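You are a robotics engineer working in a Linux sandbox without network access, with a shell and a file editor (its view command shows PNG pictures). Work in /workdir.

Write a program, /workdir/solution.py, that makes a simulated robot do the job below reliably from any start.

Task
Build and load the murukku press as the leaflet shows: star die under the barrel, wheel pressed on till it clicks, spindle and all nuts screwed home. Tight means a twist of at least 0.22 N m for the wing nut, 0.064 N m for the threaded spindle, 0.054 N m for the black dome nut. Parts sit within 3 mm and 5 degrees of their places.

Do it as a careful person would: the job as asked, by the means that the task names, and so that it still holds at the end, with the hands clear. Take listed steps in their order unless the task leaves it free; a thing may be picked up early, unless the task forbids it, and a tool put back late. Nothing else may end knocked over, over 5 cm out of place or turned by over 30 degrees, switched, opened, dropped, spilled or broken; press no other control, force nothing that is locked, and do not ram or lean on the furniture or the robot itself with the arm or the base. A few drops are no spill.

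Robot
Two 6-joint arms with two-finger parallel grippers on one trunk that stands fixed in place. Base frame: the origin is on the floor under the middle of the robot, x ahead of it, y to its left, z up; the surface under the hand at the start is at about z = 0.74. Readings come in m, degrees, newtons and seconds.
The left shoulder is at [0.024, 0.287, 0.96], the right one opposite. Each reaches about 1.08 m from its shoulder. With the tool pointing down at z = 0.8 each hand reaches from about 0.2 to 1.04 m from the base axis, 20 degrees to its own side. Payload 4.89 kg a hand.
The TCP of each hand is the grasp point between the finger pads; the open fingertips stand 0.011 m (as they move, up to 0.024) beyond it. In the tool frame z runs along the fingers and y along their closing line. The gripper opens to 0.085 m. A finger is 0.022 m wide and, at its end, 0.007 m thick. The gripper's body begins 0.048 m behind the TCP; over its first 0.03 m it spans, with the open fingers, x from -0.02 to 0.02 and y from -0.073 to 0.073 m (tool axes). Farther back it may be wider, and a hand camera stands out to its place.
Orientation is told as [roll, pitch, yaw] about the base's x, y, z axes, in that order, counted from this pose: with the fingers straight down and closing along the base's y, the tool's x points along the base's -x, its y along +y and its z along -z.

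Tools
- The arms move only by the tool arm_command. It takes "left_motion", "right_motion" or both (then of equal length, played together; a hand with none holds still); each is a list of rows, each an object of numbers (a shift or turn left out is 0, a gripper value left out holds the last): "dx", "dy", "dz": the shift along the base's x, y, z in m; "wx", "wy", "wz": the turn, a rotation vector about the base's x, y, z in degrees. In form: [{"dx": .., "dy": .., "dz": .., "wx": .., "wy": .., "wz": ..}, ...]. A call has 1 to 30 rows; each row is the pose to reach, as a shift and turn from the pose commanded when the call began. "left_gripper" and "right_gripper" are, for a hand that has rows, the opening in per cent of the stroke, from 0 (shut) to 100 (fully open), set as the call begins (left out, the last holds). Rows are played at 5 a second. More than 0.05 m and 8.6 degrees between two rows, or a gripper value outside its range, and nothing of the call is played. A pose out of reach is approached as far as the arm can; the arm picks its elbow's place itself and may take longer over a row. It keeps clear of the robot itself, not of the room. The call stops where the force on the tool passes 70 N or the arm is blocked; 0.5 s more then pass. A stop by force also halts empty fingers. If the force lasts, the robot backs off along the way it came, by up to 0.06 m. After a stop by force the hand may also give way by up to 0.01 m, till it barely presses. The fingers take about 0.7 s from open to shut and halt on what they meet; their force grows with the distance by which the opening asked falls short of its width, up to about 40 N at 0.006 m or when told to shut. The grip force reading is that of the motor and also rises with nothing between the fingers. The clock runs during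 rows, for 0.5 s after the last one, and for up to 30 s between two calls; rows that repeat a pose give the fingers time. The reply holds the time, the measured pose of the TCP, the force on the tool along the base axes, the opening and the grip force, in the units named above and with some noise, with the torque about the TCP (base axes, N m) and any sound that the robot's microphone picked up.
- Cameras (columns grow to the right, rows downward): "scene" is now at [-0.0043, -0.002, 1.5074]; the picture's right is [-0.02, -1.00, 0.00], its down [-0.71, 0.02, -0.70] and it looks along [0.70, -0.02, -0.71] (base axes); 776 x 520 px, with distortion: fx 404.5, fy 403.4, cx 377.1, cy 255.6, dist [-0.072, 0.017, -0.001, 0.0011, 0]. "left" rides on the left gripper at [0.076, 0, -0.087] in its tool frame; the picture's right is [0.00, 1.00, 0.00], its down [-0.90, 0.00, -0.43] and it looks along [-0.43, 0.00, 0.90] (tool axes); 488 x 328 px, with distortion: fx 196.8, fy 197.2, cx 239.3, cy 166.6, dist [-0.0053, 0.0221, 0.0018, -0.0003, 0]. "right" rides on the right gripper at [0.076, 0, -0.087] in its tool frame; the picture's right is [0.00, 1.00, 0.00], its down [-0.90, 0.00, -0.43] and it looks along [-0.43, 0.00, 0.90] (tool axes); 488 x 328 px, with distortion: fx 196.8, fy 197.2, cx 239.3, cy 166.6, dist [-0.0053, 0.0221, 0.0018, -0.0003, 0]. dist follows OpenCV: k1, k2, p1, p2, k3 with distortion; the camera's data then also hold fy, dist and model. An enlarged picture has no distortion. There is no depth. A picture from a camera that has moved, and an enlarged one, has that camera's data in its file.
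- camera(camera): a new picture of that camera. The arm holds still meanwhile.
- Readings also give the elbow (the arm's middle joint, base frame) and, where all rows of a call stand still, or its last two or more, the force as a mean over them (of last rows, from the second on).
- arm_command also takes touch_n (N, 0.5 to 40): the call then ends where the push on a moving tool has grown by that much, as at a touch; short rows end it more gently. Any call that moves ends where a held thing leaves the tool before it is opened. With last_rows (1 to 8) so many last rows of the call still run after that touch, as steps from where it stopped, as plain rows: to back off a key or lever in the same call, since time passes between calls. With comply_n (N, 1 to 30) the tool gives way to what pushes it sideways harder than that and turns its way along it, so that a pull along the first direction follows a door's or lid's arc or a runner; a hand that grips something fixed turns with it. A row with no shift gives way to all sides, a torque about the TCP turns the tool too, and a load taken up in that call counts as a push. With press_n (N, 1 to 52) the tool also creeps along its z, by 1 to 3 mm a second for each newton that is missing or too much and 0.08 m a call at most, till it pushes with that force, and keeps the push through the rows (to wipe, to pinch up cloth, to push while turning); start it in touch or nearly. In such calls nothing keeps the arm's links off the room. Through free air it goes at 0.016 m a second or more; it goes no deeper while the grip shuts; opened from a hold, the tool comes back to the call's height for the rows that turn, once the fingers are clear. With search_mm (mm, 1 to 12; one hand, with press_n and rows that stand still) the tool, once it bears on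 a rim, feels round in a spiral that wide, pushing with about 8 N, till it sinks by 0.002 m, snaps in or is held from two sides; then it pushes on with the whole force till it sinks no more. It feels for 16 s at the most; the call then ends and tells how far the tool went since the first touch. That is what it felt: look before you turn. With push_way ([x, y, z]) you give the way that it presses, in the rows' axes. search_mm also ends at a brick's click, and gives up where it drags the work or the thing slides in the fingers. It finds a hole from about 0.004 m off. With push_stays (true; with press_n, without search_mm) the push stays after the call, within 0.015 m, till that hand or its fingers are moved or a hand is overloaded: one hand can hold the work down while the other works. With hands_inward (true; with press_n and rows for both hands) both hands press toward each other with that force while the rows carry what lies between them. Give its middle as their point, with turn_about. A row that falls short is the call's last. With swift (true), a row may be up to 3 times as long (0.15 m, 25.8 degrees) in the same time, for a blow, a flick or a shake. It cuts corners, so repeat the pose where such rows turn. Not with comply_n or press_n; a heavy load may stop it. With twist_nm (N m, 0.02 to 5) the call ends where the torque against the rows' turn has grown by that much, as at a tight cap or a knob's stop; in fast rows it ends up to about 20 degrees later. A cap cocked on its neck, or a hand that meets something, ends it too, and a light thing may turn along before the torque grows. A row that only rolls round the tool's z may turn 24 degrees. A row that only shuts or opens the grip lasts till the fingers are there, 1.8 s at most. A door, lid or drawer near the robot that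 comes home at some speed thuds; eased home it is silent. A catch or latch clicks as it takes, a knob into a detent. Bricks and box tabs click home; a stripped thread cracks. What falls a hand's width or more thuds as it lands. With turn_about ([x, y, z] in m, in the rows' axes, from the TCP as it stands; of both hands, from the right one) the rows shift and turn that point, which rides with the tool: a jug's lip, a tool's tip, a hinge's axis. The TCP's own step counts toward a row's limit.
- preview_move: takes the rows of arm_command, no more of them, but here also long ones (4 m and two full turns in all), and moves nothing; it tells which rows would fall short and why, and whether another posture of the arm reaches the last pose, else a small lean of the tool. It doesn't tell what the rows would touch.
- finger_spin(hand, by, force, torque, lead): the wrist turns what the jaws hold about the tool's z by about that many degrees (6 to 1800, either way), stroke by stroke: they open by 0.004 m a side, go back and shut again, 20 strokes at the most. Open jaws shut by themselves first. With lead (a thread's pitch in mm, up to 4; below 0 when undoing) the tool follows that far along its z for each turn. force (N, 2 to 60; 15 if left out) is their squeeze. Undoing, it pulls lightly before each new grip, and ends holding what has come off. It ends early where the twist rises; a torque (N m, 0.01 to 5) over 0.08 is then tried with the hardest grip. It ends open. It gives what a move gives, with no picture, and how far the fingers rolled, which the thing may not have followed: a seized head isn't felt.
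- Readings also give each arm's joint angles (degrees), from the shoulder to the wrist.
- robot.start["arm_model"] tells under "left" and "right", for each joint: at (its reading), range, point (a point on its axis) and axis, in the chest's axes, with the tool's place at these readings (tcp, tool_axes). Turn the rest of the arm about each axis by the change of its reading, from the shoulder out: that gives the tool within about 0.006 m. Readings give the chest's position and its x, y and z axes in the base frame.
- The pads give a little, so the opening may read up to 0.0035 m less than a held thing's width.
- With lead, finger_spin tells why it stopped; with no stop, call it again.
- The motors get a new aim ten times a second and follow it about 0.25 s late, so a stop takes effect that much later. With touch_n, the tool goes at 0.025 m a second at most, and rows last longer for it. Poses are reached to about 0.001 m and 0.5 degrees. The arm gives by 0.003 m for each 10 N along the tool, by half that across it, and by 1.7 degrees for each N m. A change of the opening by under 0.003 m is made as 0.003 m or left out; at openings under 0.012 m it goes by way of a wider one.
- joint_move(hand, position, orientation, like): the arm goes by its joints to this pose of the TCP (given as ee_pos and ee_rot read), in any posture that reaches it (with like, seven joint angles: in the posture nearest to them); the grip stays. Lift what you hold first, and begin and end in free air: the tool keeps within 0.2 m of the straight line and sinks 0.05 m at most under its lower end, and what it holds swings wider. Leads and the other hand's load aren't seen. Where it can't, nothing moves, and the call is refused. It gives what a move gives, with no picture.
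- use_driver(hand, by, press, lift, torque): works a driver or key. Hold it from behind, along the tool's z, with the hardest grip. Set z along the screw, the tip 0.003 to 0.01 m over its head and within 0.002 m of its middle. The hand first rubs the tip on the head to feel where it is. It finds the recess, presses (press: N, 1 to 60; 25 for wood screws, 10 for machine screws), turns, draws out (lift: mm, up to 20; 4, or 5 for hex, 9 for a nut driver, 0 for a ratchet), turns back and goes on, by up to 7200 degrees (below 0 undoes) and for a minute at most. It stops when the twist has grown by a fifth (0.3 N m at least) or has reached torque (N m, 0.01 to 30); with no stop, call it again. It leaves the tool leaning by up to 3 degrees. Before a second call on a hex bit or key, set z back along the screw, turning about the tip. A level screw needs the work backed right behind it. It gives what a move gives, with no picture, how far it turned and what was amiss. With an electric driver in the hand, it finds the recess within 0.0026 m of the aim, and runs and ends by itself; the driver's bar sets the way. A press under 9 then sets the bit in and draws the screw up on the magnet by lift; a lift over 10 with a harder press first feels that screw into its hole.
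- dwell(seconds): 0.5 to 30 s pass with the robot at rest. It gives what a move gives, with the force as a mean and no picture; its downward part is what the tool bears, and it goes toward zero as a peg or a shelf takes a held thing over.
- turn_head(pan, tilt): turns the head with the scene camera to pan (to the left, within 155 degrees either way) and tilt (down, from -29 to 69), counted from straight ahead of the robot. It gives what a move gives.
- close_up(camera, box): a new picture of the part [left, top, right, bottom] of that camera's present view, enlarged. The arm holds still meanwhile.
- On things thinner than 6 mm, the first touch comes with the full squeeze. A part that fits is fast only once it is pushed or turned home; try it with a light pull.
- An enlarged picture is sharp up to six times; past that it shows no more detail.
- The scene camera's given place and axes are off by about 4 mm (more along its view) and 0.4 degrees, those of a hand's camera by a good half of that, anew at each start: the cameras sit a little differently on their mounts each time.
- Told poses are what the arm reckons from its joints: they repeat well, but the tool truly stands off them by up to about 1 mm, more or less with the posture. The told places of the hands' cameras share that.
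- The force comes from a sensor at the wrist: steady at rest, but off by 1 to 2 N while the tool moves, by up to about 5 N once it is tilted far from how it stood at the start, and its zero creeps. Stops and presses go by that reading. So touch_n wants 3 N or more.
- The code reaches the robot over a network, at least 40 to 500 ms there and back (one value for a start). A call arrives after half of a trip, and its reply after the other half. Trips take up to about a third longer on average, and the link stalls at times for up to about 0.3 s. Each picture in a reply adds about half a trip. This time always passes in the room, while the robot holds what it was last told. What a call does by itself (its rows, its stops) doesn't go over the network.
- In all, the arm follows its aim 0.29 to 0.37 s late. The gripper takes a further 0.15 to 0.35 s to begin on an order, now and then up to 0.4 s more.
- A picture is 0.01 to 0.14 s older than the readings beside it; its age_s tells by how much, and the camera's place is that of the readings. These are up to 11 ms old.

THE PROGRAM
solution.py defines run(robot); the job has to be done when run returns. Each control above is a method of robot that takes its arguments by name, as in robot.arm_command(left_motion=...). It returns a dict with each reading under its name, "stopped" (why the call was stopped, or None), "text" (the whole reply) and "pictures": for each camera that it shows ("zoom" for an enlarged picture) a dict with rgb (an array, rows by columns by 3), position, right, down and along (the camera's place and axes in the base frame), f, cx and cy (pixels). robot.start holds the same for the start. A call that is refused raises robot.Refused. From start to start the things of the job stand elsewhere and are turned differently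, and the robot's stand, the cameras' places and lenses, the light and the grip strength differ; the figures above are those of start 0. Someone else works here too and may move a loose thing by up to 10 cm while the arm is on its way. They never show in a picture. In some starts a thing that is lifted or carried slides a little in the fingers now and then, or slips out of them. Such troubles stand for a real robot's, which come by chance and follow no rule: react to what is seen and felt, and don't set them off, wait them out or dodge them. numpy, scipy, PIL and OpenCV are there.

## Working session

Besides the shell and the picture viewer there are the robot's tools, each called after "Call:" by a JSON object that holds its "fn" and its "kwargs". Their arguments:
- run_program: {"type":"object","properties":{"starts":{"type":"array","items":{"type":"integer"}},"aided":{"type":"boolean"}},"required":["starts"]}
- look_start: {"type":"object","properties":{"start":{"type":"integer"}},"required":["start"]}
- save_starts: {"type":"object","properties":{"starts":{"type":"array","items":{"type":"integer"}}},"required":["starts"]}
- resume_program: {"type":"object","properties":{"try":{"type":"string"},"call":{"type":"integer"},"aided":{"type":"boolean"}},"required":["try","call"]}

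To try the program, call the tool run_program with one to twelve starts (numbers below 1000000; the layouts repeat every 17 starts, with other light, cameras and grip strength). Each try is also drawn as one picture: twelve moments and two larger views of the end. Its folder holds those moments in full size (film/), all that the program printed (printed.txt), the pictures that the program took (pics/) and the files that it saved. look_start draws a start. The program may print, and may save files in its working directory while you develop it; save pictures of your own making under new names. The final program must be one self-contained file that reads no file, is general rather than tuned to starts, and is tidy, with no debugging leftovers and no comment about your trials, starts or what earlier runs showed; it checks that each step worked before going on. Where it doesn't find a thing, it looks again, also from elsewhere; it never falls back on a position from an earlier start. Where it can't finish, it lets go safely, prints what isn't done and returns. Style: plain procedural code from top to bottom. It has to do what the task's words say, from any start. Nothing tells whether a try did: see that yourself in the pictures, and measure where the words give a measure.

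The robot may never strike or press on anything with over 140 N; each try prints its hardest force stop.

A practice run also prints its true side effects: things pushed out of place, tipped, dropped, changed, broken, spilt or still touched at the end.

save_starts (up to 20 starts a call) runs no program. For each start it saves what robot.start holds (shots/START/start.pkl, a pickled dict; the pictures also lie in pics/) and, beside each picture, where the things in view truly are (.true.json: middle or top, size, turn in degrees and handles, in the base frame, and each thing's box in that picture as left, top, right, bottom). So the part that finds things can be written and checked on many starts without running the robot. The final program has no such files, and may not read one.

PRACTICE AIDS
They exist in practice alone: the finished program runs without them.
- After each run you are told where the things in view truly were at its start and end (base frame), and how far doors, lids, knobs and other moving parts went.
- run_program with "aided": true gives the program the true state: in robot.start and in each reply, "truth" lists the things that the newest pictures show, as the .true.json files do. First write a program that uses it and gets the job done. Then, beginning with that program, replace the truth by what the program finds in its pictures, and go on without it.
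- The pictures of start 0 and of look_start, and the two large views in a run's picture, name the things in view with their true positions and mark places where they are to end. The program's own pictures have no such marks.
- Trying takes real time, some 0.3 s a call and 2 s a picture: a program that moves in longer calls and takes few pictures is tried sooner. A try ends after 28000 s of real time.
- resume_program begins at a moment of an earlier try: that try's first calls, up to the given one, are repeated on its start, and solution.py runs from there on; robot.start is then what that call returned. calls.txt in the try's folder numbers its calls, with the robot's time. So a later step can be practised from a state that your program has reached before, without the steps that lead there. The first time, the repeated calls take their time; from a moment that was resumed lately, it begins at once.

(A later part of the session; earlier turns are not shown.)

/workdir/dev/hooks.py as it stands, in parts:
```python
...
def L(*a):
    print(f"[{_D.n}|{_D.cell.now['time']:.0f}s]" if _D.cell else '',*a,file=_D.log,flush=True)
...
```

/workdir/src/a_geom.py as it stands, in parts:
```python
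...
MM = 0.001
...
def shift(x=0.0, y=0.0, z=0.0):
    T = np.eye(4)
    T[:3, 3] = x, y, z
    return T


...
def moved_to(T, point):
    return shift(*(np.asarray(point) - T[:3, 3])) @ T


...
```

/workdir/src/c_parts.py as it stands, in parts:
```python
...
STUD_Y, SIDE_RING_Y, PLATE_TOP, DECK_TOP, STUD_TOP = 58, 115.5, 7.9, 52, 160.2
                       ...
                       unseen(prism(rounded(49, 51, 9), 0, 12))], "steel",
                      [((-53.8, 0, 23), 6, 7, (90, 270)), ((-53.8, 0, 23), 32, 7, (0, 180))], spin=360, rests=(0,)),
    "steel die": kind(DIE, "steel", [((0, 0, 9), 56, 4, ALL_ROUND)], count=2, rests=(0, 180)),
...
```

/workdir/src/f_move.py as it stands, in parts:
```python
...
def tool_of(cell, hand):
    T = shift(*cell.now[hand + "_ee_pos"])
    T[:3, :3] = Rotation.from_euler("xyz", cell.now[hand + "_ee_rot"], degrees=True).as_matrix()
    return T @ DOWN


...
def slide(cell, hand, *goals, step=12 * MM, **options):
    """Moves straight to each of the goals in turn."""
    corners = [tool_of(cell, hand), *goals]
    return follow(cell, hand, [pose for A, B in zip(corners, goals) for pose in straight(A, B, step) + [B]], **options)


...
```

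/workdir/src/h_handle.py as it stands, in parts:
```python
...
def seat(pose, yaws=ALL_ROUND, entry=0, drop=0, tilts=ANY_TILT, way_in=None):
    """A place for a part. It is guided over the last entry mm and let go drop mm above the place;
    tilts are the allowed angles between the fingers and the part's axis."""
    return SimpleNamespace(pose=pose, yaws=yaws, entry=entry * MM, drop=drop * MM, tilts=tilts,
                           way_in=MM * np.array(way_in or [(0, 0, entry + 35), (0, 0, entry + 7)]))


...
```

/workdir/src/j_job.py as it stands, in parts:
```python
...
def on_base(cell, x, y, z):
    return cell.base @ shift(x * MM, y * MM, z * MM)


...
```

```bash
cd /workdir && cat src/h_handle.py src/j_job.py dev/m1.py dev/hooks.py dev/build.py dev/lib.py dev/fm.py dev/lg dev/fake.py
```

```text
# ---------------------------------------------------------------- planning grasps

ANY_TILT = range(0, 91, 5)
BACK_OFF, RELEASE_GAP = 45 * MM, 7 * MM


def seat(pose, yaws=ALL_ROUND, entry=0, drop=0, tilts=ANY_TILT, way_in=None):
    """A place for a part. It is guided over the last entry mm and let go drop mm above the place;
    tilts are the allowed angles between the fingers and the part's axis."""
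    return SimpleNamespace(pose=pose, yaws=yaws, entry=entry * MM, drop=drop * MM, tilts=tilts,
                           way_in=MM * np.array(way_in or [(0, 0, entry + 35), (0, 0, entry + 7)]))


def grasps(part, tilts):
    """(cost, tool pose on the part, width), cheapest first."""
    found = []
    for (rank, (point, width, bite, sides)), tilt in itertools.product(enumerate(part.grips), tilts):
        for way, aside, side in itertools.product(SIDES[:1 + (tilt > 0)], (0, 4, -4)[:1 + 2 * (tilt > 0)], sides):
            grasp = shift(*MM * np.array(point)) @ turn(Z, side) @ turn(Y, way * tilt) @ DOWN
            found.append((tilt / 25 + 0.5 * rank + abs(aside) / 20,
                          grasp @ shift(aside * MM, 0, bite * MM - fingertip(width * MM)), width * MM))
    return sorted(found, key=lambda choice: choice[0])


def awkwardness(cell, tree, hand, stations):
    """How ill the arm suits these (tool, width) pairs; infinite if one of them won't do."""
    joints = [joints_for(hand, tool) for tool, _ in stations]
    if any(q is None for q in joints):
        return np.inf
    room = AMPLE
    for tool, width in stations:
        room = min(room, clearance(cell, tree, hand, tool, width))
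        if room < 0:
            return np.inf
    return (0.6 * max(1 - room / (5 * MM), 0) + max(1 - min(q[2] for q in joints) / 25, 0)
            + 0.3 * (joints[0][5] / 170) ** 4 + 0.5 * (angle(stations[0][0][:3, 2], -Z) / 45) ** 2)


def lift_of(cell, thing):
    """How far the part must rise to be free of its holder."""
    return 50 * MM if thing.name == "spindle" and thing.pose[2, 2] > 0.9 else 35 * MM


def plan_move(cell, thing, seats, without=()):
    """The best hand, grasp and seat for taking the part straight to one of the seats, or None."""
    part, tree = KINDS[thing.name], obstacles(cell, [thing, *without])
    own, known = cKDTree(part.cloud), {}
    loose = [apply(other.pose, KINDS[other.name].cloud) for other in cell.things
             if not other.fitted and not any(other is spared for spared in (thing, *without))]
    loose = cKDTree(np.concatenate(loose + [np.zeros((1, 3))]))
    goals = [(place, place.pose @ turn(Z, yaw)) for place in seats for yaw in place.yaws]
    goals = [(place, goal) for place, goal in goals if all(
        loose.query(apply(goal, part.sparse) + step, distance_upper_bound=5 * MM)[0].min() > 4 * MM
        for step in between(place.way_in[0], place.way_in[-1], 15 * MM))]

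    def fits(grasp, opening):
        points = np.concatenate([apply(frame, FINGER_POINTS) for frame in finger_frames(opening)] + [BODY_POINTS])
        return all(own.query(apply(grasp @ shift(z=-back * MM), points), distance_upper_bound=2 * MM)[0].min() > 1.6 * MM
                   for back in (0, 12, 24))

    def taking(hand, tool, width, opening):
        stations = [(tool, width)] + [(tool @ shift(z=-share * BACK_OFF), opening) for share in (0, 0.3, 0.6, 1)]
        return awkwardness(cell, tree, hand, stations + [(shift(z=lift_of(cell, thing)) @ tool, width)])

    def leaving(hand, place, tool, width):
        key = (hand, id(place), width, np.round(tool, 4).__add__(0.0).tobytes())
        if key not in known:
            last = shift(z=place.drop) @ tool
            known[key] = awkwardness(cell, tree, hand, [(last, width)] + [
                (last @ shift(z=-share * BACK_OFF), width + RELEASE_GAP) for share in (0, 0.5, 1)] + [
                (shift(*step) @ tool, width) for step in place.way_in])
        return known[key]

    best = SimpleNamespace(cost=np.inf)
    for cost, grasp, width in grasps(part, seats[0].tilts) if goals else ():
        tool = thing.pose @ grasp
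        if cost >= best.cost:
            break
        for hand, gap in itertools.product(HANDS if tool[2, 2] < -0.4 else (), (14 * MM, RELEASE_GAP)):
            so_far = cost + 0.4 * (gap == RELEASE_GAP)
            so_far += taking(hand, tool, width, width + gap) if so_far < best.cost else 0
            if so_far < best.cost and fits(grasp, width + RELEASE_GAP):
                for place, goal in goals:
                    total = so_far + leaving(hand, place, goal @ grasp, width)
                    total += 0.1 * np.linalg.norm(turn_between(tool, goal @ grasp)) / 180 if total < best.cost else 0
                    if total < best.cost:
                        best = SimpleNamespace(cost=total, thing=thing, hand=hand, grasp=grasp, width=width,
                                               opening=width + gap, place=place, goal=goal)
    return best if best.cost < np.inf else None


# ---------------------------------------------------------------- picking and placing

def view_of_part(cell, hand, thing, size):
    part = KINDS[thing.name]
    view = photo(cell, hand, around(middle_of(thing), part.radius + size))
    return view | {"blocks": view["blocks"] + scenery(cell, thing)}


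def pick(cell, plan):
    thing, hand, part = plan.thing, plan.hand, KINDS[plan.thing.name]
    travel(cell, hand, thing.pose @ plan.grasp @ shift(z=-BACK_OFF), plan.opening)
    views = prepared([view_of_part(cell, hand, thing, 10 * MM)], part, middle_of(thing))
    pose, _, share = locate(views, part.shape, [thing.pose], grid(4, 4, 0, 0.5), 0.5 * MM, 1, (1.5, 1.5, 0.5, 1, 1, 1))
    if share < (0.2 if part.ridged else 0.35):
        raise Trouble(f"the {thing.name} isn't where it was")
    thing.pose = pose
    tool = pose @ plan.grasp
    if slide(cell, hand, tool @ shift(z=-0.7 * BACK_OFF), tool, step=5 * MM, touch_n=5):
        if np.linalg.norm(tool_of(cell, hand)[:3, 3] - tool[:3, 3]) > 2 * MM:
            slide(cell, hand, tool @ shift(z=-BACK_OFF))
            raise Trouble(f"the fingers met something on their way to the {thing.name}")
    plan.grasp = inverse(pose) @ tool_of(cell, hand)
    set_width(cell, hand, plan.width - 2.5 * MM if part.colour == "dough" else 0)
    cell.held = plan
    check_grip(cell)
    slide(cell, hand, shift(z=lift_of(cell, thing)) @ tool, step=8 * MM)
    check_grip(cell)


def check_grip(cell):
    if not -5 * MM < width_of(cell, cell.held.hand) - cell.held.width < 3 * MM:
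        raise Trouble(f"the fingers don't hold the {cell.held.thing.name}")


def sight(cell):
    """One picture shows how the part sits in the fingers, and by how much the press stands off its noted place."""
    plan, part = cell.held, KINDS[cell.held.thing.name]
    tool = tool_of(cell, plan.hand)
    plan.thing.pose = tool @ inverse(plan.grasp)
    view = view_of_part(cell, plan.hand, plan.thing, 18 * MM)
    held = view | {"blocks": view["blocks"][:2]}
    offsets = grid(4, 0, 2, 0.5) @ tool[:3, :3].T
    pose, _, share = locate(prepared([held], part, middle_of(plan.thing)), part.shape, [plan.thing.pose], offsets,
                            0.5 * MM, 1, (1.5, 0.5, 0.7, 1, 2, 1), plan.grasp @ shift(z=fingertip(plan.width) - 5 * MM))
    if share < (0.2 if part.ridged else 0.35):
        raise Trouble(f"the {plan.thing.name} isn't to be seen in the fingers")
    plan.thing.pose, plan.grasp = pose, inverse(pose) @ tool
    view["blocks"].append((part.shape, pose))
    standing = [(BASE, cell.base)] + [(KINDS[thing.name].shape, thing.pose) for thing in cell.things if thing.fitted]
    x, shares = refine(lambda x: [(view | {"eye": shift(*-x * MM) @ view["eye"]}, *item) for item in standing],
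                       (1, 1, 0.4), (8, 6, 4, 3, 2))
    return x * MM


def height_over(cell, goal):
    """How high the held part is above this pose."""
    return (tool_of(cell, cell.held.hand) @ inverse(cell.held.grasp))[2, 3] - goal[2, 3]


def lower(cell, goal, depth):
    """Lowers the held part until it is depth above the goal, feeling for the way in if it lands on a rim."""
    hand, place = cell.held.hand, cell.held.place
    for attempt in range(3):
        start = tool_of(cell, hand)
        target = shift(z=depth - 1.5 * MM * (depth == 0)) @ goal @ cell.held.grasp
        target = moved_to(target, (*start[:2, 3], target[2, 3])) if attempt else target
        slide(cell, hand, target, step=3 * MM, touch_n=4 + 2 * attempt)
        if height_over(cell, goal) < depth + 1.5 * MM:
            return
        play(cell, hand, np.zeros((3, 6)), press_n=8, search_mm=5, push_way=[0, 0, -1])
    raise Trouble(f"the {cell.held.thing.name} doesn't go in")


def let_go(cell):
    plan = cell.held
    set_width(cell, plan.hand, plan.width + RELEASE_GAP)
    cell.held = None
    slide(cell, plan.hand, tool_of(cell, plan.hand) @ shift(z=-BACK_OFF))


def bring(cell):
    """Carries the held part to just before its place, and gives the place as the hand's camera sees it."""
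    plan = cell.held
    travel(cell, plan.hand, shift(*plan.place.way_in[0]) @ plan.goal @ plan.grasp)
    check_grip(cell)
    goal = shift(*sight(cell)) @ plan.goal
    slide(cell, plan.hand, *[shift(*step) @ goal @ plan.grasp for step in plan.place.way_in], step=8 * MM)
    return goal


def put(cell):
    plan = cell.held
    goal = bring(cell)
    lower(cell, goal, plan.place.drop)
    plan.thing.pose = plan.goal
    let_go(cell)


def seated(cell, thing):
    """Whether the part is seen to be where it was put."""
    part, wanted = KINDS[thing.name], thing.pose
    pose, _, share = locate(views_of(cell, thing), part.shape, [wanted], grid(4, 4, 4, 0.7), 0.7 * MM, 1, (2, 2, 2, 3, 3, 3))
    thing.pose = pose
    return share > 0.35 and np.linalg.norm(pose[:3, 3] - wanted[:3, 3]) < 2.5 * MM and angle(pose[:3, 2], Z) < 4


# ---------------------------------------------------------------- the job

def new_cell(robot):
    return SimpleNamespace(robot=robot, now=robot.start, lens={hand: np.eye(4) for hand in HANDS}, base=None,
                           things=[], held=None)


def on_base(cell, x, y, z):
    return cell.base @ shift(x * MM, y * MM, z * MM)


def over(cell, name, z):
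    """The place at height z over the middle of a part that is fitted."""
    host = [thing for thing in cell.things if thing.name == name and thing.fitted][-1]
    return moved_to(cell.base, (*middle_of(host)[:2], cell.base[2, 3] + z * MM))


def place_for(cell, thing):
    """The part's seat in the press."""
    side = SIDES[sum(other.fitted and other.name == thing.name for other in cell.things) % 2]
    if thing.name == "catch pan":
        return seat(on_base(cell, 0, 0, PLATE_TOP), [0], way_in=[(-100, 0, 14), (-3, 0, 8)])
    if thing.name == "steel die":
        return seat(on_base(cell, 0, SIDE_RING_Y if thing.slotted else -SIDE_RING_Y, PLATE_TOP),
                    (0, 180) if thing.slotted else ALL_ROUND, entry=3, drop=1)
    if thing.name == "star die":
        return seat(on_base(cell, 0, 0, DECK_TOP), entry=4, drop=1)
    if thing.name == "barrel":
        return seat(over(cell, "star die", 55), entry=9)
    if thing.name == "dough":
        return seat(over(cell, "barrel", 55), entry=62, drop=46)
    if thing.name == "piston":
        return seat(over(cell, "barrel", 91), entry=26, drop=3)
    if thing.name == "sleeve":
        return seat(on_base(cell, 0, side * STUD_Y, DECK_TOP), entry=108, drop=2)
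    if thing.name == "bridge":
        return seat(on_base(cell, 0, 0, 136), (0, 180), entry=24)
    if thing.name == "washer":
        return seat(on_base(cell, 0, side * STUD_Y, 148), entry=12, drop=4.5)


def get_ready(cell):
    take_bearings(cell)
    views = survey(cell)
    cell.base = locate(views, BASE, [cell.base], grid(12, 12, 9, 1.5), 1.3 * MM, 1, (4, 4, 4, 0.1, 0.1, 1))[0]
    note_fixtures(cell)
    spot_parts(cell, views)
    close = measure_base(cell, "right") + measure_base(cell, "left")
    cell.base = locate(close, BASE, [cell.base], grid(2, 2, 2, 1), MM, 1, (2, 2, 2, 0.1, 0.1, 0.5))[0]
    note_fixtures(cell)


ORDER=["catch pan","steel die","steel die","star die","barrel","dough","piston","sleeve","sleeve","bridge","washer","washer"]
def dev_main(cell):
    if not STATE:
        get_ready(cell)
        for t in cell.things: L(t.name,rel(t.pose))
        save('ready')
    for name in ORDER[sum(t.fitted for t in cell.things):]:
        L('=====',name)
        thing=find(cell,name); t0=time.time()
        plan=plan_move(cell,thing,[place_for(cell,thing)])
        L('plan',plan.hand,f'{plan.cost:.2f}',rel(thing.pose@plan.grasp),'->',rel(plan.goal@plan.grasp),f'{time.time()-t0:.1f}s',getattr(thing,'slotted',''))
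        pick(cell,plan); put(cell)
        L('seated',seated(cell,thing)); thing.fitted=True
        save(name.replace(' ',''))

# ======== DEV HOOKS
import pickle,time,base64,os,zlib
np.set_printoptions(precision=2,suppress=True,linewidth=170)
_D=SimpleNamespace(cell=None,n=0,log=open('log.txt','w'),rec=[],k=0)
def L(*a):
    print(f"[{_D.n}|{_D.cell.now['time']:.0f}s]" if _D.cell else '',*a,file=_D.log,flush=True)
def rel(T):
    R=inverse(_D.cell.base)@T if getattr(_D.cell,'base',None) is not None else T
    return f"{(R[:3,3]*1000).round(1)} tilt {angle(R[:3,2],Z):.1f} dir {heading(R[:3,2]):.0f} yaw {heading(R[:3,0]):.0f}"
class _Robot:
    def __init__(s,r): s.r=r; s.start=r.start; s.Refused=r.Refused
    def __getattr__(s,k):
        def f(**a):
            r=getattr(s.r,k)(**a); _D.n+=1
            if k not in('close_up','camera','preview_move'):
                h='left' if 'left_motion' in a or a.get('hand')=='left' else 'right'
                o={x:y for x,y in a.items() if 'motion' not in x}
                if r['stopped'] or set(o)-{h+'_gripper'} or len(a.get(h+'_motion',[]))==1 or 'sound' in r['text'].lower() or 'heard' in r['text'].lower():
                    b=_D.cell.base[:3,3] if getattr(_D.cell,'base',None) is not None else 0
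                    extra=[l for l in r['text'].split('\n') if not l.startswith(('time','left','right','chest','head'))]
                    L('   >',k[:3],h[0],len(a.get(h+'_motion',[])),{x.replace(h+'_',''):np.round(y,3).tolist() for x,y in o.items()},((np.array(r[h+'_ee_pos'])-b)*1000).round(1),np.array(r[h+'_ee_rot']),'F',np.array(r[h+'_force']),'T',np.array(r[h+'_torque']),'w',round(r[h+'_width']*1000,1),r[h+'_grasp_force'],' '.join(extra)[:260])
            return r
        return f
_locate=locate
def locate(views,shape,guesses,offsets,*a,**k):
    t0=time.time(); res=_locate(views,shape,guesses,offsets,*a,**k)
    who=sys._getframe(1).f_code.co_name
    if who not in('candidates','spot_parts'):
        name=([n for n,p in KINDS.items() if p.shape is shape]+['-'])[0]
        L(' locate',who,name,rel(res[0]),f'share {res[2]:.2f} moved {np.linalg.norm(res[0][:3,3]-guesses[0][:3,3])*1000:.1f}mm {np.linalg.norm(turn_between(res[0],guesses[0])):.1f}deg {time.time()-t0:.1f}s')
        ims=[]
        for v in views[:3]:
            im=v['rgb'].copy(); _,px,_=outline_in(v,shape,res[0],6)
            for u,w in px: cv2.circle(im,(int(round(u*8)),int(round(w*8))),6,(0,255,0),-1,cv2.LINE_AA,3)
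            ims.append(cv2.resize(im,(488,327)))
        _D.k+=1; cv2.imwrite(f'fit_{_D.n:04d}_{_D.k:03d}_{who}_{name.replace(" ","")}.jpg',np.hstack(ims)[:,:,::-1])
        if KEEP: _D.rec.append((who,name,[{x:v[x] for x in('rgb','eye','f','centre')}|{'blocks':v['blocks']} for v in views],guesses[0],res[0],res[2],_D.n))
    return res
import sys,traceback
def save(tag):
    c=_D.cell; pickle.dump({k:v for k,v in vars(c).items() if k not in('robot','now','fixed')},open(f'state_{_D.n:04d}_{tag}.pkl','wb'))
def dev_cell(robot):
    c=new_cell(_Robot(robot)); _D.cell=c
    if STATE:
        vars(c).update(pickle.loads(zlib.decompress(base64.b64decode(STATE)))); note_fixtures(c); _D.n=FIRST
    return c
def run(robot):
    c=dev_cell(robot)
    try: dev_main(c)
    except Exception: L(traceback.format_exc()); print(traceback.format_exc()[-150:])
    finally:
        if KEEP: pickle.dump(_D.rec,open('rec.pkl','wb'))
"build.py [main.py [state.pkl]] [keep]: with no arguments the final program"
import sys,glob,base64,zlib,re
a=[x for x in sys.argv[1:] if x!='keep']
s=''.join(open(f).read() for f in sorted(glob.glob('/workdir/src/*.py'))).rstrip()+'\n'
if a:
    st=base64.b64encode(zlib.compress(open(a[1],'rb').read())).decode() if len(a)>1 else ''
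    first=int(re.search(r'state_(\d+)',a[1]).group(1)) if st else 0
    s+=f'\nKEEP={"keep" in sys.argv}\nSTATE="{st}"\nFIRST={first}\n'+open('/workdir/dev/hooks.py').read()+open(a[0]).read()
compile(s,'s','exec'); open('/workdir/solution.py','w').write(s); print(len(s.split('\n')),'lines')
import sys,glob,pickle,json,time
sys.path.insert(0,'/workdir/dev')
from mont import mont
for _f in sorted(glob.glob('/workdir/src/*.py')): exec(compile(open(_f).read(),_f,'exec'))
np.set_printoptions(precision=4,suppress=True,linewidth=170)
def draw(view,shape,pose,img=None,col=(0,255,0),spacing=5,k=1):
    if img is None:
        img=view['rgb'].copy()
        if k!=1: img=cv2.resize(img,None,fx=k,fy=k,interpolation=cv2.INTER_CUBIC)
    _,px,_=outline_in(view,shape,pose,spacing)
    for u,v in (px+0.5)*k-0.5: cv2.circle(img,(int(round(u*8)),int(round(v*8))),6,col,-1,cv2.LINE_AA,3)
    return img
def rect(view,T,x0,x1,y0,y1,res=0.1,grid=5):
    xs=np.arange(x0,x1,res); ys=np.arange(y1,y0,-res)
    P=np.stack(np.broadcast_arrays(xs[None,:],ys[:,None],0*xs[None,:]),-1)*MM
    im=sample(view['rgb'],project(view,apply(T,P))).copy()
    ov=im.copy()
    for x in range(int(np.ceil(x0/grid))*grid,int(x1),grid):
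        u=int((x-x0)/res); cv2.line(ov,(u,0),(u,im.shape[0]),(0,255,255),1); cv2.putText(im,str(x),(u+1,im.shape[0]-3),0,0.35,(255,255,0),1); cv2.putText(ov,str(x),(u+1,im.shape[0]-3),0,0.35,(255,255,0),1)
    for y in range(int(np.ceil(y0/grid))*grid,int(y1),grid):
        v=int((y1-y)/res); cv2.line(ov,(0,v),(im.shape[1],v),(0,255,255),1); cv2.putText(im,str(y),(1,v-2),0,0.35,(255,255,0),1); cv2.putText(ov,str(y),(1,v-2),0,0.35,(255,255,0),1)
    return cv2.addWeighted(im,0.7,ov,0.3,0)
from scipy.spatial import cKDTree
def measure(fn,p0,items,free=None,reaches=(5,4,3,2,2,2),spread=[2,2,2,2,2,5],damp=1.0):
    "items: list of [views,pose]; joint fit of dims and poses"
    p=dict(p0); free=free or list(p)
    for reach in reaches:
        S=fn(**p); V=[fn(**dict(p,**{k:p[k]+0.02})) for k in free]; n=len(free)
        A=np.eye(n)*damp; b=np.zeros(n); keep=[]
        for it in items:
            Ap=np.diag(np.r_[np.zeros(n),1/np.array(spread,float)**2]); bp=np.zeros(n+6)
            for v in it[0]:
                pts,px,nr=outline_in(v,S,it[1],4)
                if len(pts)<8: continue
                miss,clear=nearest_edges(v,px,nr,reach); J=[]
                for s in V:
                    q,qx,_=outline_in(v,s,it[1],4); dd,i=cKDTree(q).query(pts); j=np.sum((qx[i]-px)*nr,1)/0.02
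                    j[dd>0.06*MM]=0; J.append(j)
                for e in np.eye(6): J.append(np.sum((project(v,apply(it[1]@nudge(0.01*e),pts))-px)*nr,1)/0.01)
                J=np.array(J).T; w=clear/(1+(miss/(0.5*reach))**2)**2/reach**2
                Ap+=J.T@(J*w[:,None]); bp+=J.T@(w*miss)
            D=np.linalg.inv(Ap[n:,n:]); A+=Ap[:n,:n]-Ap[:n,n:]@D@Ap[n:,:n]; b+=bp[:n]-Ap[:n,n:]@D@bp[n:]; keep.append((D,Ap,bp))
        x=np.linalg.solve(A,b)
        for k,dx in zip(free,x): p[k]+=dx
        for it,(D,Ap,bp) in zip(items,keep): it[1]=it[1]@nudge(D@(bp[n:]-Ap[n:,:n]@x))
    print({k:round(float(v),2) for k,v in p.items()}); return p
DATA={0:'006_start0',**{s:f'007_start{s}' for s in (1,2,3,4,5,7,8,10)}}
def data(s): return pickle.load(open(f'/workdir/runs/{DATA[s]}/data.pkl','rb'))
"fm.py run pattern... : montage of fit pictures"
import sys,glob,cv2,numpy as np
sys.path.insert(0,'/workdir/dev'); from mont import mont
r=glob.glob(f'/workdir/runs/{sys.argv[1]}*')[0]; ims=[];names=[]
for p in sys.argv[2:]:
    for f in sorted(glob.glob(f'{r}/fit_*{p}*')+glob.glob(f'{r}/film/{p}*')+glob.glob(f'{r}/pics/{p}*png')):
        im=cv2.imread(f)[:,:,::-1]
        if 'fit_' in f:
            for k in range(im.shape[1]//488): ims.append(im[:,k*488:k*488+488]); names.append(f.split('/')[-1][4:-4])
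        else: ims.append(im); names.append(f.split('/')[-1])
mont(ims,names,cols=min(len(ims),3 if len(ims)<10 else 4),size=(488,327) if len(ims)<10 else (400,268)); print(len(ims))
#!/bin/bash
# lg run [from-pattern]
f=$(ls -d /workdir/runs/$1*|head -1)/log.txt
grep -v '^    [a-z~^]\|^  *[~^]*$' $f | sed -n "/${2:-.}/,\$p" | sed 's/  */ /g' | cut -c1-${W:-230}
"offline planning checks from truth-like poses"
exec(open('/workdir/dev/lib.py').read())
d=data(0); v=make_view(d['leaflet'])
for s,h in itertools.product(DATA,HANDS):
    d=data(s); tool=d[h+'_fa']['tool']; views=[make_view(d[h+k]) for k in('_fa','_fb')]; t0=time.time()
    guesses = [tool @ shift(z=z * MM) for z in (-6, -4, -2, 0, 2, 4, 6)]
    seen, _, share = locate(views, PAD_EDGES, guesses, grid(7, 6, 1, 0.5), 0.4 * MM, 5, (2, 2, 3, 0.2, 0.2, 0.2),CAMERA)
    Lz=inverse(views[0]["eye"]) @ tool @ inverse(seen) @ views[0]["eye"]; L0=pickle.load(open('/workdir/dev/LL.pkl','rb'))[s,h]
    print(s,h,round(share,2),Lz[:3,3]*1000,turn_between(np.eye(4),Lz),L0[:3,3]*1000,turn_between(np.eye(4),L0),round(time.time()-t0,1))
```

View /workdir/start0/pics/000_scene.png

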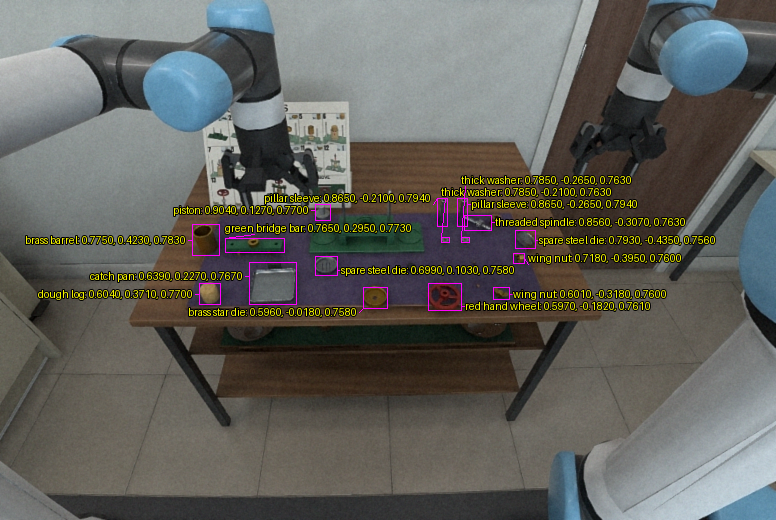

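```bash
cd /workdir && dev/lg 009 | tail -30; ls runs/009_start0 runs/009_start0/film runs/009_start0/pics; ls v | head -80
```

```text
[32|70s] ===== catch pan
[36|75s] locate inspect catch pan [-170.2 227.8 -1.6] tilt 0.0 dir -174 yaw -178 share 0.70 moved 2.9mm 180.0deg 1.1s
[36|75s] locate read_tab catch pan [-170.3 227.6 -1.2] tilt 0.7 dir 139 yaw -177 share 0.82 moved 0.5mm 1.1deg 0.1s
[36|75s] plan left 0.82 [-117. 230.7 39.4] tilt 179.3 dir -41 yaw -177 -> [-53.8 0. 48.1] tilt 180.0 dir -75 yaw -0 0.6s 
[38|78s] locate pick catch pan [-170. 227.7 -1.2] tilt 1.2 dir 134 yaw -177 share 0.83 moved 0.4mm 0.6deg 0.0s
[39|78s] > arm l 12 {'touch_n': 5} [-116.2 231.2 40.5] [-0.9 -0.8 3. ] F [-0.1 0.1 0.5] T [-0.02 -0.03 0.01] w 45.2 0.0 
[40|82s] > arm l 1 {'gripper': 0.0} [-116.2 231.2 40.5] [-0.9 -0.8 2.6] F [-0.5 0. 0.2] T [-0.01 -0.09 -0.01] w 32.0 40.3 
[41|84s] > arm l 6 {} [-117.3 230.9 74.9] [-0.9 -0.8 2.7] F [-0.2 0. -0.4] T [ 0. -0.03 0.01] w 0.0 29.1 stopped in row 6 (left hand): the held thing left the tool; the commanded pose is now the measured one
[41|85s] Traceback (most recent call last):
 File "solution.py", line 1321, in run
 File "solution.py", line 1336, in dev_main
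 File "solution.py", line 1138, in pick
 File "solution.py", line 1143, in check_grip
<run_path>.Trouble: the fingers don't hold the catch pan

runs/009_start0:
calls.txt
film
film.png
fit_0036_001_inspect_catchpan.jpg
fit_0036_002_read_tab_catchpan.jpg
fit_0038_003_pick_catchpan.jpg
log.txt
pics
printed.txt
rec.pkl
solution.py

runs/009_start0/film:
00_0s.png
01_6s.png
02_11s.png
03_18s.png
04_24s.png
05_55s.png
06_63s.png
07_68s.png
08_73s.png
09_78s.png
10_83s.png
11_85s.png

runs/009_start0/pics:
040_zoom.json
040_zoom.png
043_zoom.json
043_zoom.png
045_zoom.json
045_zoom.png
048_zoom.json
048_zoom.png
m.png
m1.png
m2.png
m3.png
m_left.png
m_right.png
```

```bash
cd /workdir && python3 dev/fm.py 009 04 10_ 11_ && cat runs/009_start0/printed.txt; tail -8 runs/009_start0/calls.txt | cut -c1-300; cat shots/0/pics/*scene.true.json | head -60
```

```text
7
 1143, in check_grip
    raise Trouble(f"the fingers don't hold the {cell.held.thing.name}")
<run_path>.Trouble: the fingers don't hold the catch pan

34 73.1 s close_up
35 74.8 s arm_command
36 74.9 s close_up
37 78.3 s arm_command
38 78.5 s close_up
39 81.8 s arm_command
40 83.5 s arm_command
41 85.3 s arm_command
{"time_s": 0.0, "things": [{"name": "catch pan", "centre": [0.639, 0.227, 0.767], "size": [0.104, 0.108, 0.03], "yaw": 93.0, "tilt": 0, "foot_top_z": [0.752, 0.782], "box": [249, 262, 296, 304]}, {"name": "brass star die", "centre": [0.596, -0.018, 0.758], "size": [0.056, 0.056, 0.012], "yaw": -88.0, "tilt": 0, "foot_top_z": [0.752, 0.764], "box": [363, 287, 387, 308]}, {"name": "spare steel die", "centre": [0.699, 0.103, 0.758], "size": [0.056, 0.056, 0.012], "yaw": 6.0, "tilt": 0, "foot_top_z": [0.752, 0.764], "box": [315, 256, 337, 275]}, {"name": "spare steel die", "centre": [0.793, -0.435, 0.756], "size":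 [0.056, 0.056, 0.012], "yaw": 137.0, "tilt": 24, "foot_top_z": [0.735, 0.778], "box": [515, 230, 535, 248]}, {"name": "brass barrel", "centre": [0.775, 0.423, 0.783], "size": [0.049, 0.049, 0.062], "yaw": -137.0, "tilt": 0, "foot_top_z": [0.752, 0.814], "box": [192, 224, 219, 255]}, {"name": "dough log", "centre": [0.604, 0.371, 0.77], "size": [0.039, 0.039, 0.036], "yaw": -42.0, "tilt": 0, "foot_top_z": [0.752, 0.788], "box": [199, 283, 220, 304]}, {"name": "piston", "centre": [0.904, 0.127, 0.77], "size": [0.042, 0.042, 0.036], "yaw": -93.0, "tilt": 0, "foot_top_z": [0.752, 0.788], "box": [315, 204, 330, 220]}, {"name": "green bridge bar", "centre": [0.765, 0.295, 0.773], "size": [0.146, 0.03, 0.022], "yaw": -90.0, "tilt": 0, "foot_top_z": [0.762, 0.784], "box": [225, 238, 284, 252]}, {"name": "pillar sleeve", "centre": [0.865, -0.21, 0.794], "size": [0.016, 0.015, 0.084], "yaw": -90.0, "tilt": 0, "foot_top_z": [0.752, 0.836], "box": [437, 198, 447, 226]}, {"name": "thick washer", "centre": [0.785, -0.21, 0.763], "size": [0.02, 0.019, 0.002], "yaw": -90.0, "tilt": 0, "foot_top_z": [0.762, 0.764], "box": [441, 237, 449, 242]}, {"name": "pillar sleeve", "centre": [0.865, -0.265, 0.794], "size": [0.016, 0.015, 0.084], "yaw": -90.0, "tilt": 0, "foot_top_z": [0.752, 0.836], "box": [457, 198, 467, 226]}, {"name": "thick washer", "centre": [0.785, -0.265, 0.763], "size": [0.02, 0.019, 0.002], "yaw": -90.0, "tilt": 0, "foot_top_z": [0.762, 0.764], "box": [461, 237, 469, 242]}, {"name": "wing nut", "centre": [0.601, -0.318, 0.76], "size": [0.037, 0.016, 0.02], "yaw": 54.0, "tilt": 90, "foot_top_z": [0.752, 0.768], "box": [493, 287, 509, 299]}, {"name": "wing nut", "centre": [0.718, -0.395, 0.76], "size": [0.037, 0.016, 0.02], "yaw": -171.0, "tilt": 90, "foot_top_z": [0.752, 0.768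], "box": [513, 253, 524, 263]}, {"name": "threaded spindle", "centre": [0.856, -0.307, 0.763], "size": [0.026, 0.026, 0.098], "yaw": -17.0, "tilt": 83, "foot_top_z": [0.742, 0.784], "box": [464, 215, 491, 230]}, {"name": "red hand wheel", "centre": [0.597, -0.182, 0.761], "size": [0.078, 0.076, 0.018], "yaw": -10.0, "tilt": 0, "foot_top_z": [0.752, 0.77], "box": [428, 283, 461, 310]}]}
```

View /workdir/v/m.png

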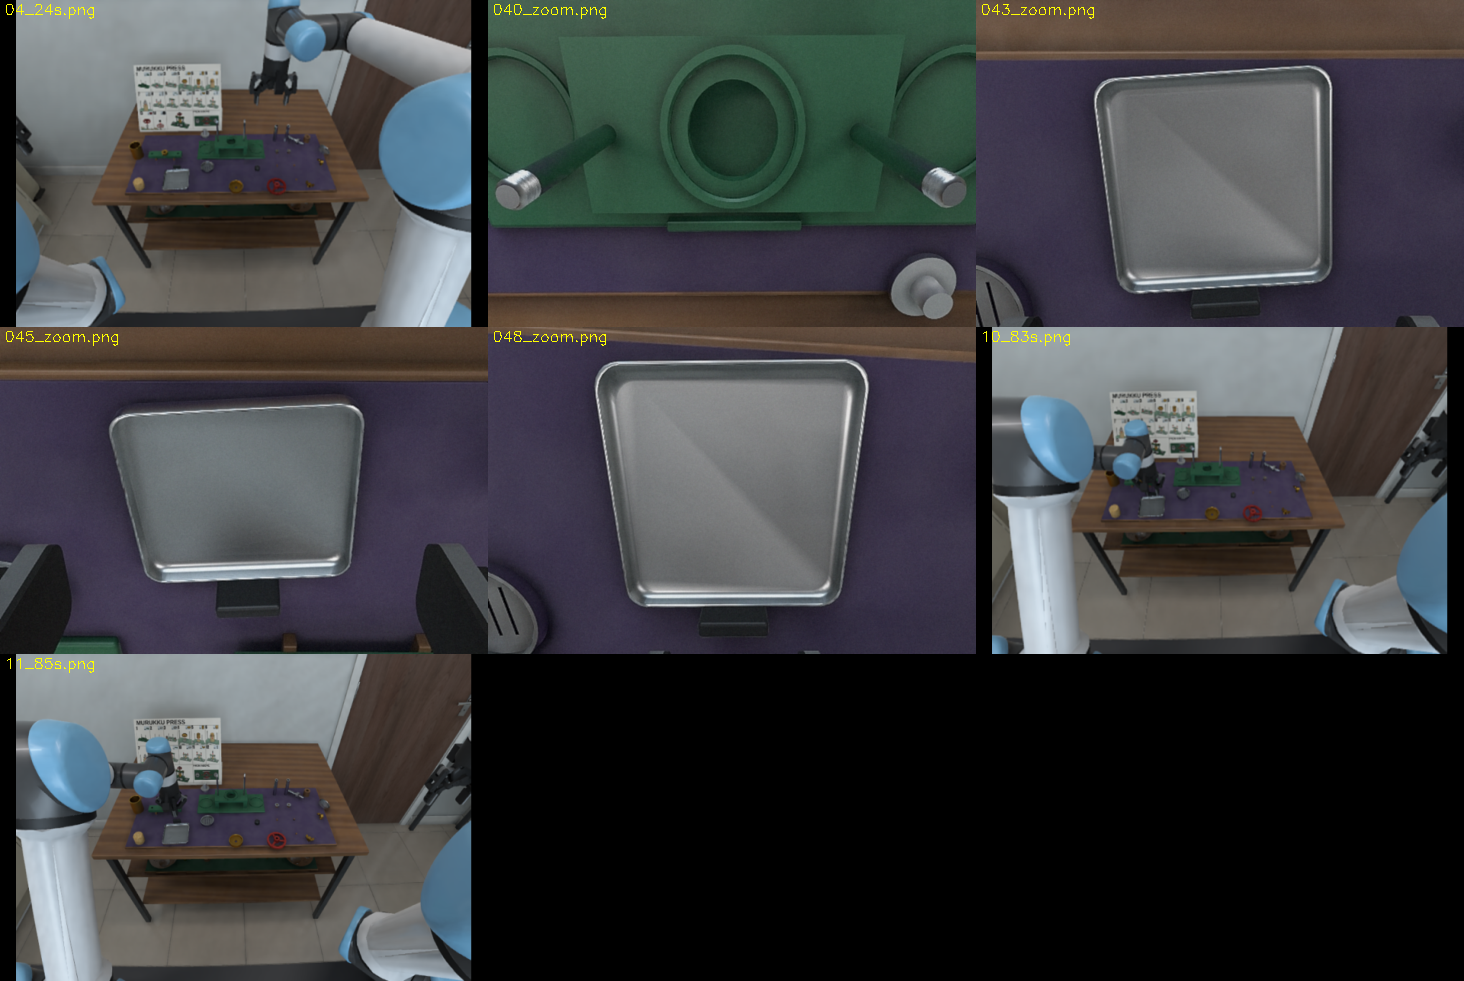

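```bash
cd /workdir && python3 - <<'E'
import re
p='src/c_parts.py'; s=open(p).read()
s=s.replace('[((-53.8, 0, 23), 6, 7, (90, 270)), ((-53.8, 0, 23), 32, 7, (0, 180))], spin=360','[((-53.8, 0, 23), 6, 7.5, (90, 270))], spin=360')
open(p,'w').write(s)
p='src/j_job.py'; s=open(p).read()
s=s.replace('return seat(on_base(cell, 0, 0, PLATE_TOP), [0], way_in=[(-100, 0, 14), (-3, 0, 8)])','return seat(on_base(cell, -8, 0, PLATE_TOP), [0], way_in=[(-90, 0, 14), (0, 0, 12), (0, 0, 6)])')
s=s.replace('def get_ready(cell):','''def push_pan_home(cell, hand, pan):
    """The shut fingers push the pan by its tab till it meets the back stop."""
    before, behind = (moved_to(tool_of(cell, hand), on_base(cell, x, 0, 50)[:3, 3]) for x in (-87, -64))
    slide(cell, hand, shift(z=25 * MM) @ before, width=0)
    slide(cell, hand, before)
    slide(cell, hand, behind, step=3 * MM, touch_n=4)
    slide(cell, hand, before, shift(z=40 * MM) @ before)
    pan.pose = on_base(cell, 0, 0, PLATE_TOP)


def get_ready(cell):''')
open(p,'w').write(s)
p='dev/m1.py'; s=open(p).read()
s=s.replace("        L('seated'","        if name=='catch pan': push_pan_home(cell,plan.hand,thing)\n        L('seated'")
open(p,'w').write(s)
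E
python3 dev/build.py dev/m1.py runs/008_start0/state_0032_ready.pkl keep
```

```text
1350 lines
```

Call:
{"fn": "resume_program", "kwargs": {"try": "008_start0", "call": 32}}

```text
start 0: the program ran to its end; ended at 172 s after 48 calls; force stops 0; side effects: none; picture: runs/010_start0/film.png
truly, at the start (base frame, m): catch pan middle [0.639, 0.227, 0.767], turned 93.0 degrees; brass star die middle [0.596, -0.018, 0.758], turned -88.0 degrees; spare steel die middle [0.699, 0.103, 0.758], turned 6.0 degrees; spare steel die middle [0.793, -0.435, 0.756], turned 137.0 degrees; brass barrel middle [0.775, 0.423, 0.783], turned -137.0 degrees; dough log middle [0.604, 0.371, 0.77], turned -42.0 degrees; piston middle [0.904, 0.127, 0.77], turned -93.0 degrees; green bridge bar middle [0.765, 0.295, 0.773], turned -90.0 degrees; pillar sleeve middle [0.865, -0.21, 0.794], turned -90.0 degrees; thick washer middle [0.785, -0.21, 0.763], turned -90.0 degrees; pillar sleeve middle [0.865, -0.265, 0.794], turned -90.0 degrees; thick washer middle [0.785, -0.265, 0.763], turned -90.0 degrees; wing nut middle [0.601, -0.318, 0.76], turned 54.0 degrees; wing nut middle [0.718, -0.395, 0.76], turned -171.0 degrees; threaded spindle middle [0.856, -0.307, 0.763], turned -17.0 degrees; red hand wheel middle [0.597, -0.182, 0.761], turned -10.0 degrees
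truly, at the end (base frame, m): catch pan middle [0.802, -0.001, 0.775], turned -90.0 degrees; brass star die middle [0.596, -0.018, 0.758], turned -88.0 degrees; spare steel die middle [0.805, 0.116, 0.766], turned 89.0 degrees; spare steel die middle [0.793, -0.435, 0.756], turned 137.0 degrees; brass barrel middle [0.775, 0.423, 0.783], turned -137.0 degrees; dough log middle [0.604, 0.371, 0.77], turned -42.0 degrees; piston middle [0.904, 0.127, 0.77], turned -93.0 degrees; green bridge bar middle [0.765, 0.295, 0.773], turned -90.0 degrees; pillar sleeve middle [0.865, -0.21, 0.794], turned -90.0 degrees; thick washer middle [0.785, -0.21, 0.763], turned -90.0 degrees; pillar sleeve middle [0.865, -0.265, 0.794], turned -90.0 degrees; thick washer middle [0.785, -0.265, 0.763], turned -90.0 degrees; wing nut middle [0.601, -0.318, 0.76], turned 54.0 degrees; wing nut middle [0.718, -0.395, 0.76], turned -171.0 degrees; threaded spindle middle [0.856, -0.307, 0.763], turned -17.0 degrees; red hand wheel middle [0.597, -0.182, 0.761], turned -10.0 degrees
al@plan.grasp),f'{time.time()-t0:.1f}s',getattr(thing,'slotted',''))
             ^^^^^^^^^
AttributeError: 'NoneType' object has no attribute 'hand'
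```

```bash
cd /workdir && dev/lg 010; python3 dev/fm.py 010 sight seated
```

```text
[32|70s] ===== catch pan
[36|75s] locate inspect catch pan [-169.2 225.7 -9.4] tilt 1.7 dir -60 yaw 2 share 0.52 moved 5.2mm 1.5deg 1.2s
[36|75s] locate read_tab catch pan [-171.1 227.7 -2.6] tilt 2.0 dir -38 yaw -177 share 0.71 moved 7.3mm 1.1deg 0.1s
[36|75s] plan left 0.14 [-116.2 229.9 36.7] tilt 178.0 dir 142 yaw -87 -> [-61.8 0. 48.6] tilt 180.0 dir -75 yaw 90 0.1s 
[38|80s] locate pick catch pan [-171.2 227.6 -2.4] tilt 1.9 dir -37 yaw -177 share 0.71 moved 0.3mm 0.2deg 0.0s
[39|80s] > arm l 12 {'touch_n': 5} [-116.5 230.7 36.9] [ 1.3 -1.2 93.4] F [-0.8 -0.1 0.8] T [ 0. -0.11 0.02] w 20.8 0.0 
[40|84s] > arm l 1 {'gripper': 0.0} [-116.5 230.7 36.9] [ 1.3 -1.2 93.4] F [-1. -0.1 0.5] T [ 0.01 -0.14 0. ] w 8.0 39.9 
[44|97s] locate sight catch pan [-98.3 0.6 19.7] tilt 1.3 dir -60 yaw 0 share 0.80 moved 2.5mm 1.0deg 0.0s
[46|102s] > arm l 4 {'touch_n': 4} [-61.6 -1.4 50.6] [ 0.5 -0.7 -90.4] F [-0.5 -0.2 0.8] T [ 0.01 -0.07 0.01] w 8.0 40.1 stopped in row 4 (left hand): the force on the tool changed by as much as was asked; the commanded pose now l
[47|103s] > arm l 1 {'gripper': 15.625} [-61.6 -1.4 50.6] [ 0.5 -0.7 -90.4] F [-0.6 -0.2 0.3] T [ 0.03 -0.09 0. ] w 12.8 0.1 
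[51|109s] > arm l 9 {'touch_n': 4} [-70.2 -0.7 50.5] [ 0.5 -0.7 -90.4] F [-1.6 0.8 0.5] T [-0.08 -0.1 0. ] w 0.0 31.5 stopped in row 8 (left hand): the force on the tool changed by as much as was asked; the commanded pose now lies
[56|123s] locate seated catch pan [-0.2 -0.4 8.9] tilt 0.4 dir -17 yaw 0 share 0.75 moved 1.1mm 0.4deg 0.1s
[56|123s] seated True
[56|123s] ===== steel die
[60|128s] locate inspect steel die [-106.5 103.2 0.9] tilt 0.2 dir -6 yaw -0 share 0.69 moved 2.3mm 2.4deg 0.3s
[60|128s] plan left 0.56 [-106.4 103.2 26.3] tilt 179.8 dir 174 yaw 142 -> [ 0. 115.5 33.3] tilt 180.0 dir -75 yaw -135 2.3s True
[62|133s] locate pick steel die [-106. 103. 1.] tilt 0.2 dir 150 yaw -83 share 0.66 moved 0.5mm 0.4deg 0.1s
[63|133s] > arm l 12 {'touch_n': 5} [-106.2 103.5 27.1] [ 0. -0.1 -38.6] F [-0.6 -0.4 0.2] T [ 0.06 -0.11 0.01] w 70.0 0.1 
[64|136s] > arm l 1 {'gripper': 0.0} [-106.3 103.5 27.2] [ 0. -0.1 -38.6] F [-0.4 -0.1 0.2] T [ 0.01 -0.08 0.02] w 55.2 39.4 
[67|147s] locate sight steel die [ -0.4 115.6 44.7] tilt 1.0 dir -117 yaw -0 share 0.57 moved 1.5mm 0.6deg 0.0s
[69|149s] > arm l 4 {'touch_n': 4} [ -0.8 115.1 36.6] [-0.1 0.7 44.6] F [ 0. 0.6 -0.1] T [-0.02 -0.04 0.01] w 55.2 40.0 
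[70|151s] > arm l 1 {'gripper': 73.515} [ -0.9 115.1 36.6] [-0.1 0.7 44.6] F [-0.1 0.3 0.6] T [-0.04 -0.03 0.01] w 62.8 0.0 
[75|161s] locate seated steel die [ -0.3 115.8 8.4] tilt 0.1 dir -67 yaw -0 share 0.67 moved 0.7mm 0.2deg 0.1s
[75|161s] seated True
[75|161s] ===== steel die
[80|172s] locate inspect steel die [ -12.2 -438. 11.1] tilt 156.8 dir 90 yaw -0 share 0.70 moved 2.3mm 2.5deg 0.5s
[80|172s] Traceback (most recent call last):
 File "solution.py", line 1331, in run
 File "solution.py", line 1345, in dev_main
 L('plan',plan.hand,f'{plan.cost:.2f}',rel(thing.pose@plan.grasp),'->',rel(plan.goal@plan.grasp),f'{time.time()-t0:.1f}s',getattr(thing,'slotted',''))
AttributeError: 'NoneType' object has no attribute 'hand'

6
```

View /workdir/v/m.png

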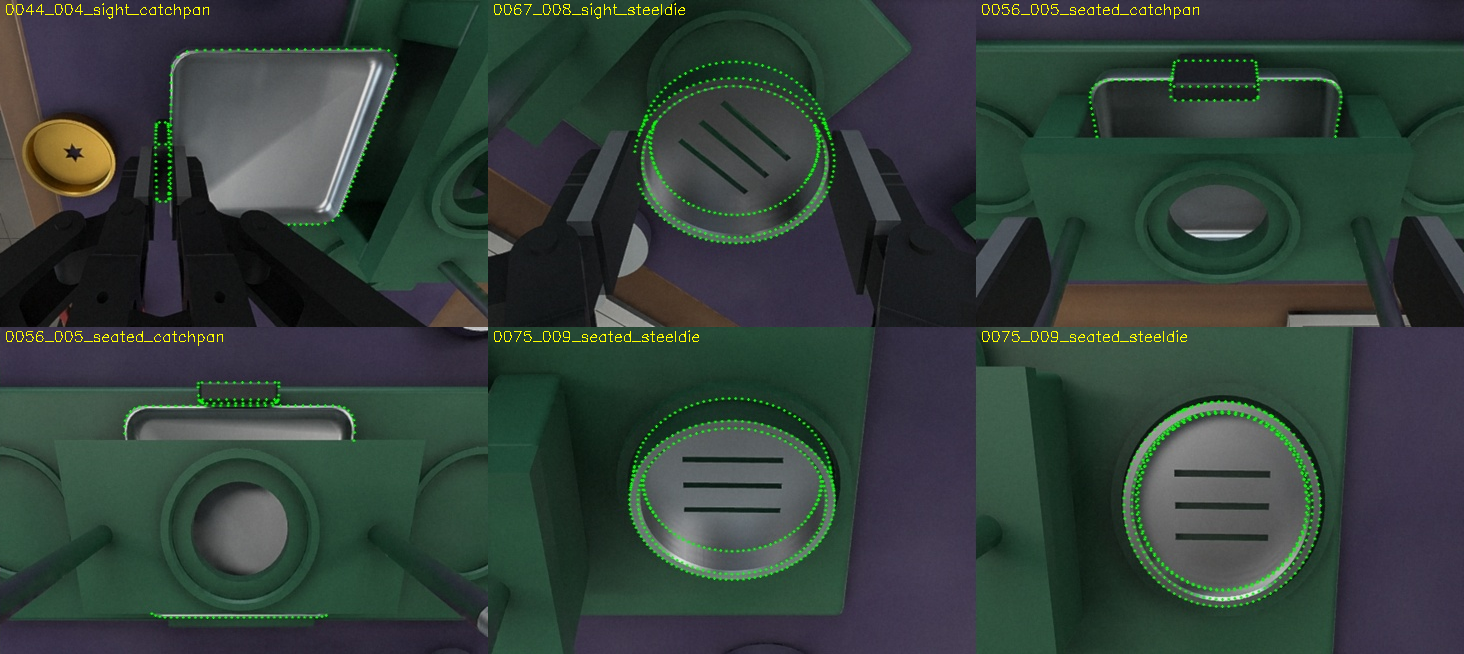

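```bash
cd /workdir && python3 dev/fm.py 010 0080 0036_001; python3 - <<'E'
import json,glob,collections
T=collections.defaultdict(list)
for s in range(17):
    d=json.load(open(glob.glob(f'shots/{s}/pics/*scene.true.json')[0]))
    for t in d['things']: T[t['name']].append(t['tilt'])
for k,v in T.items(): print(k,sorted(collections.Counter(v).items()))
E
```

```text
4
catch pan [(0, 14), (9, 1), (10, 1), (11, 1)]
brass star die [(0, 16), (25, 1)]
spare steel die [(0, 27), (18, 1), (21, 1), (22, 1), (23, 2), (24, 1), (26, 1)]
brass barrel [(0, 16), (90, 1)]
dough log [(0, 14), (90, 3)]
piston [(0, 14), (21, 2), (24, 1)]
green bridge bar [(0, 17)]
pillar sleeve [(0, 34)]
thick washer [(0, 34)]
wing nut [(0, 1), (83, 2), (89, 1), (90, 30)]
threaded spindle [(71, 2), (76, 1), (83, 11), (90, 1), (91, 1), (97, 1)]
red hand wheel [(0, 12), (14, 1), (15, 1), (16, 1), (17, 1), (18, 1)]
```

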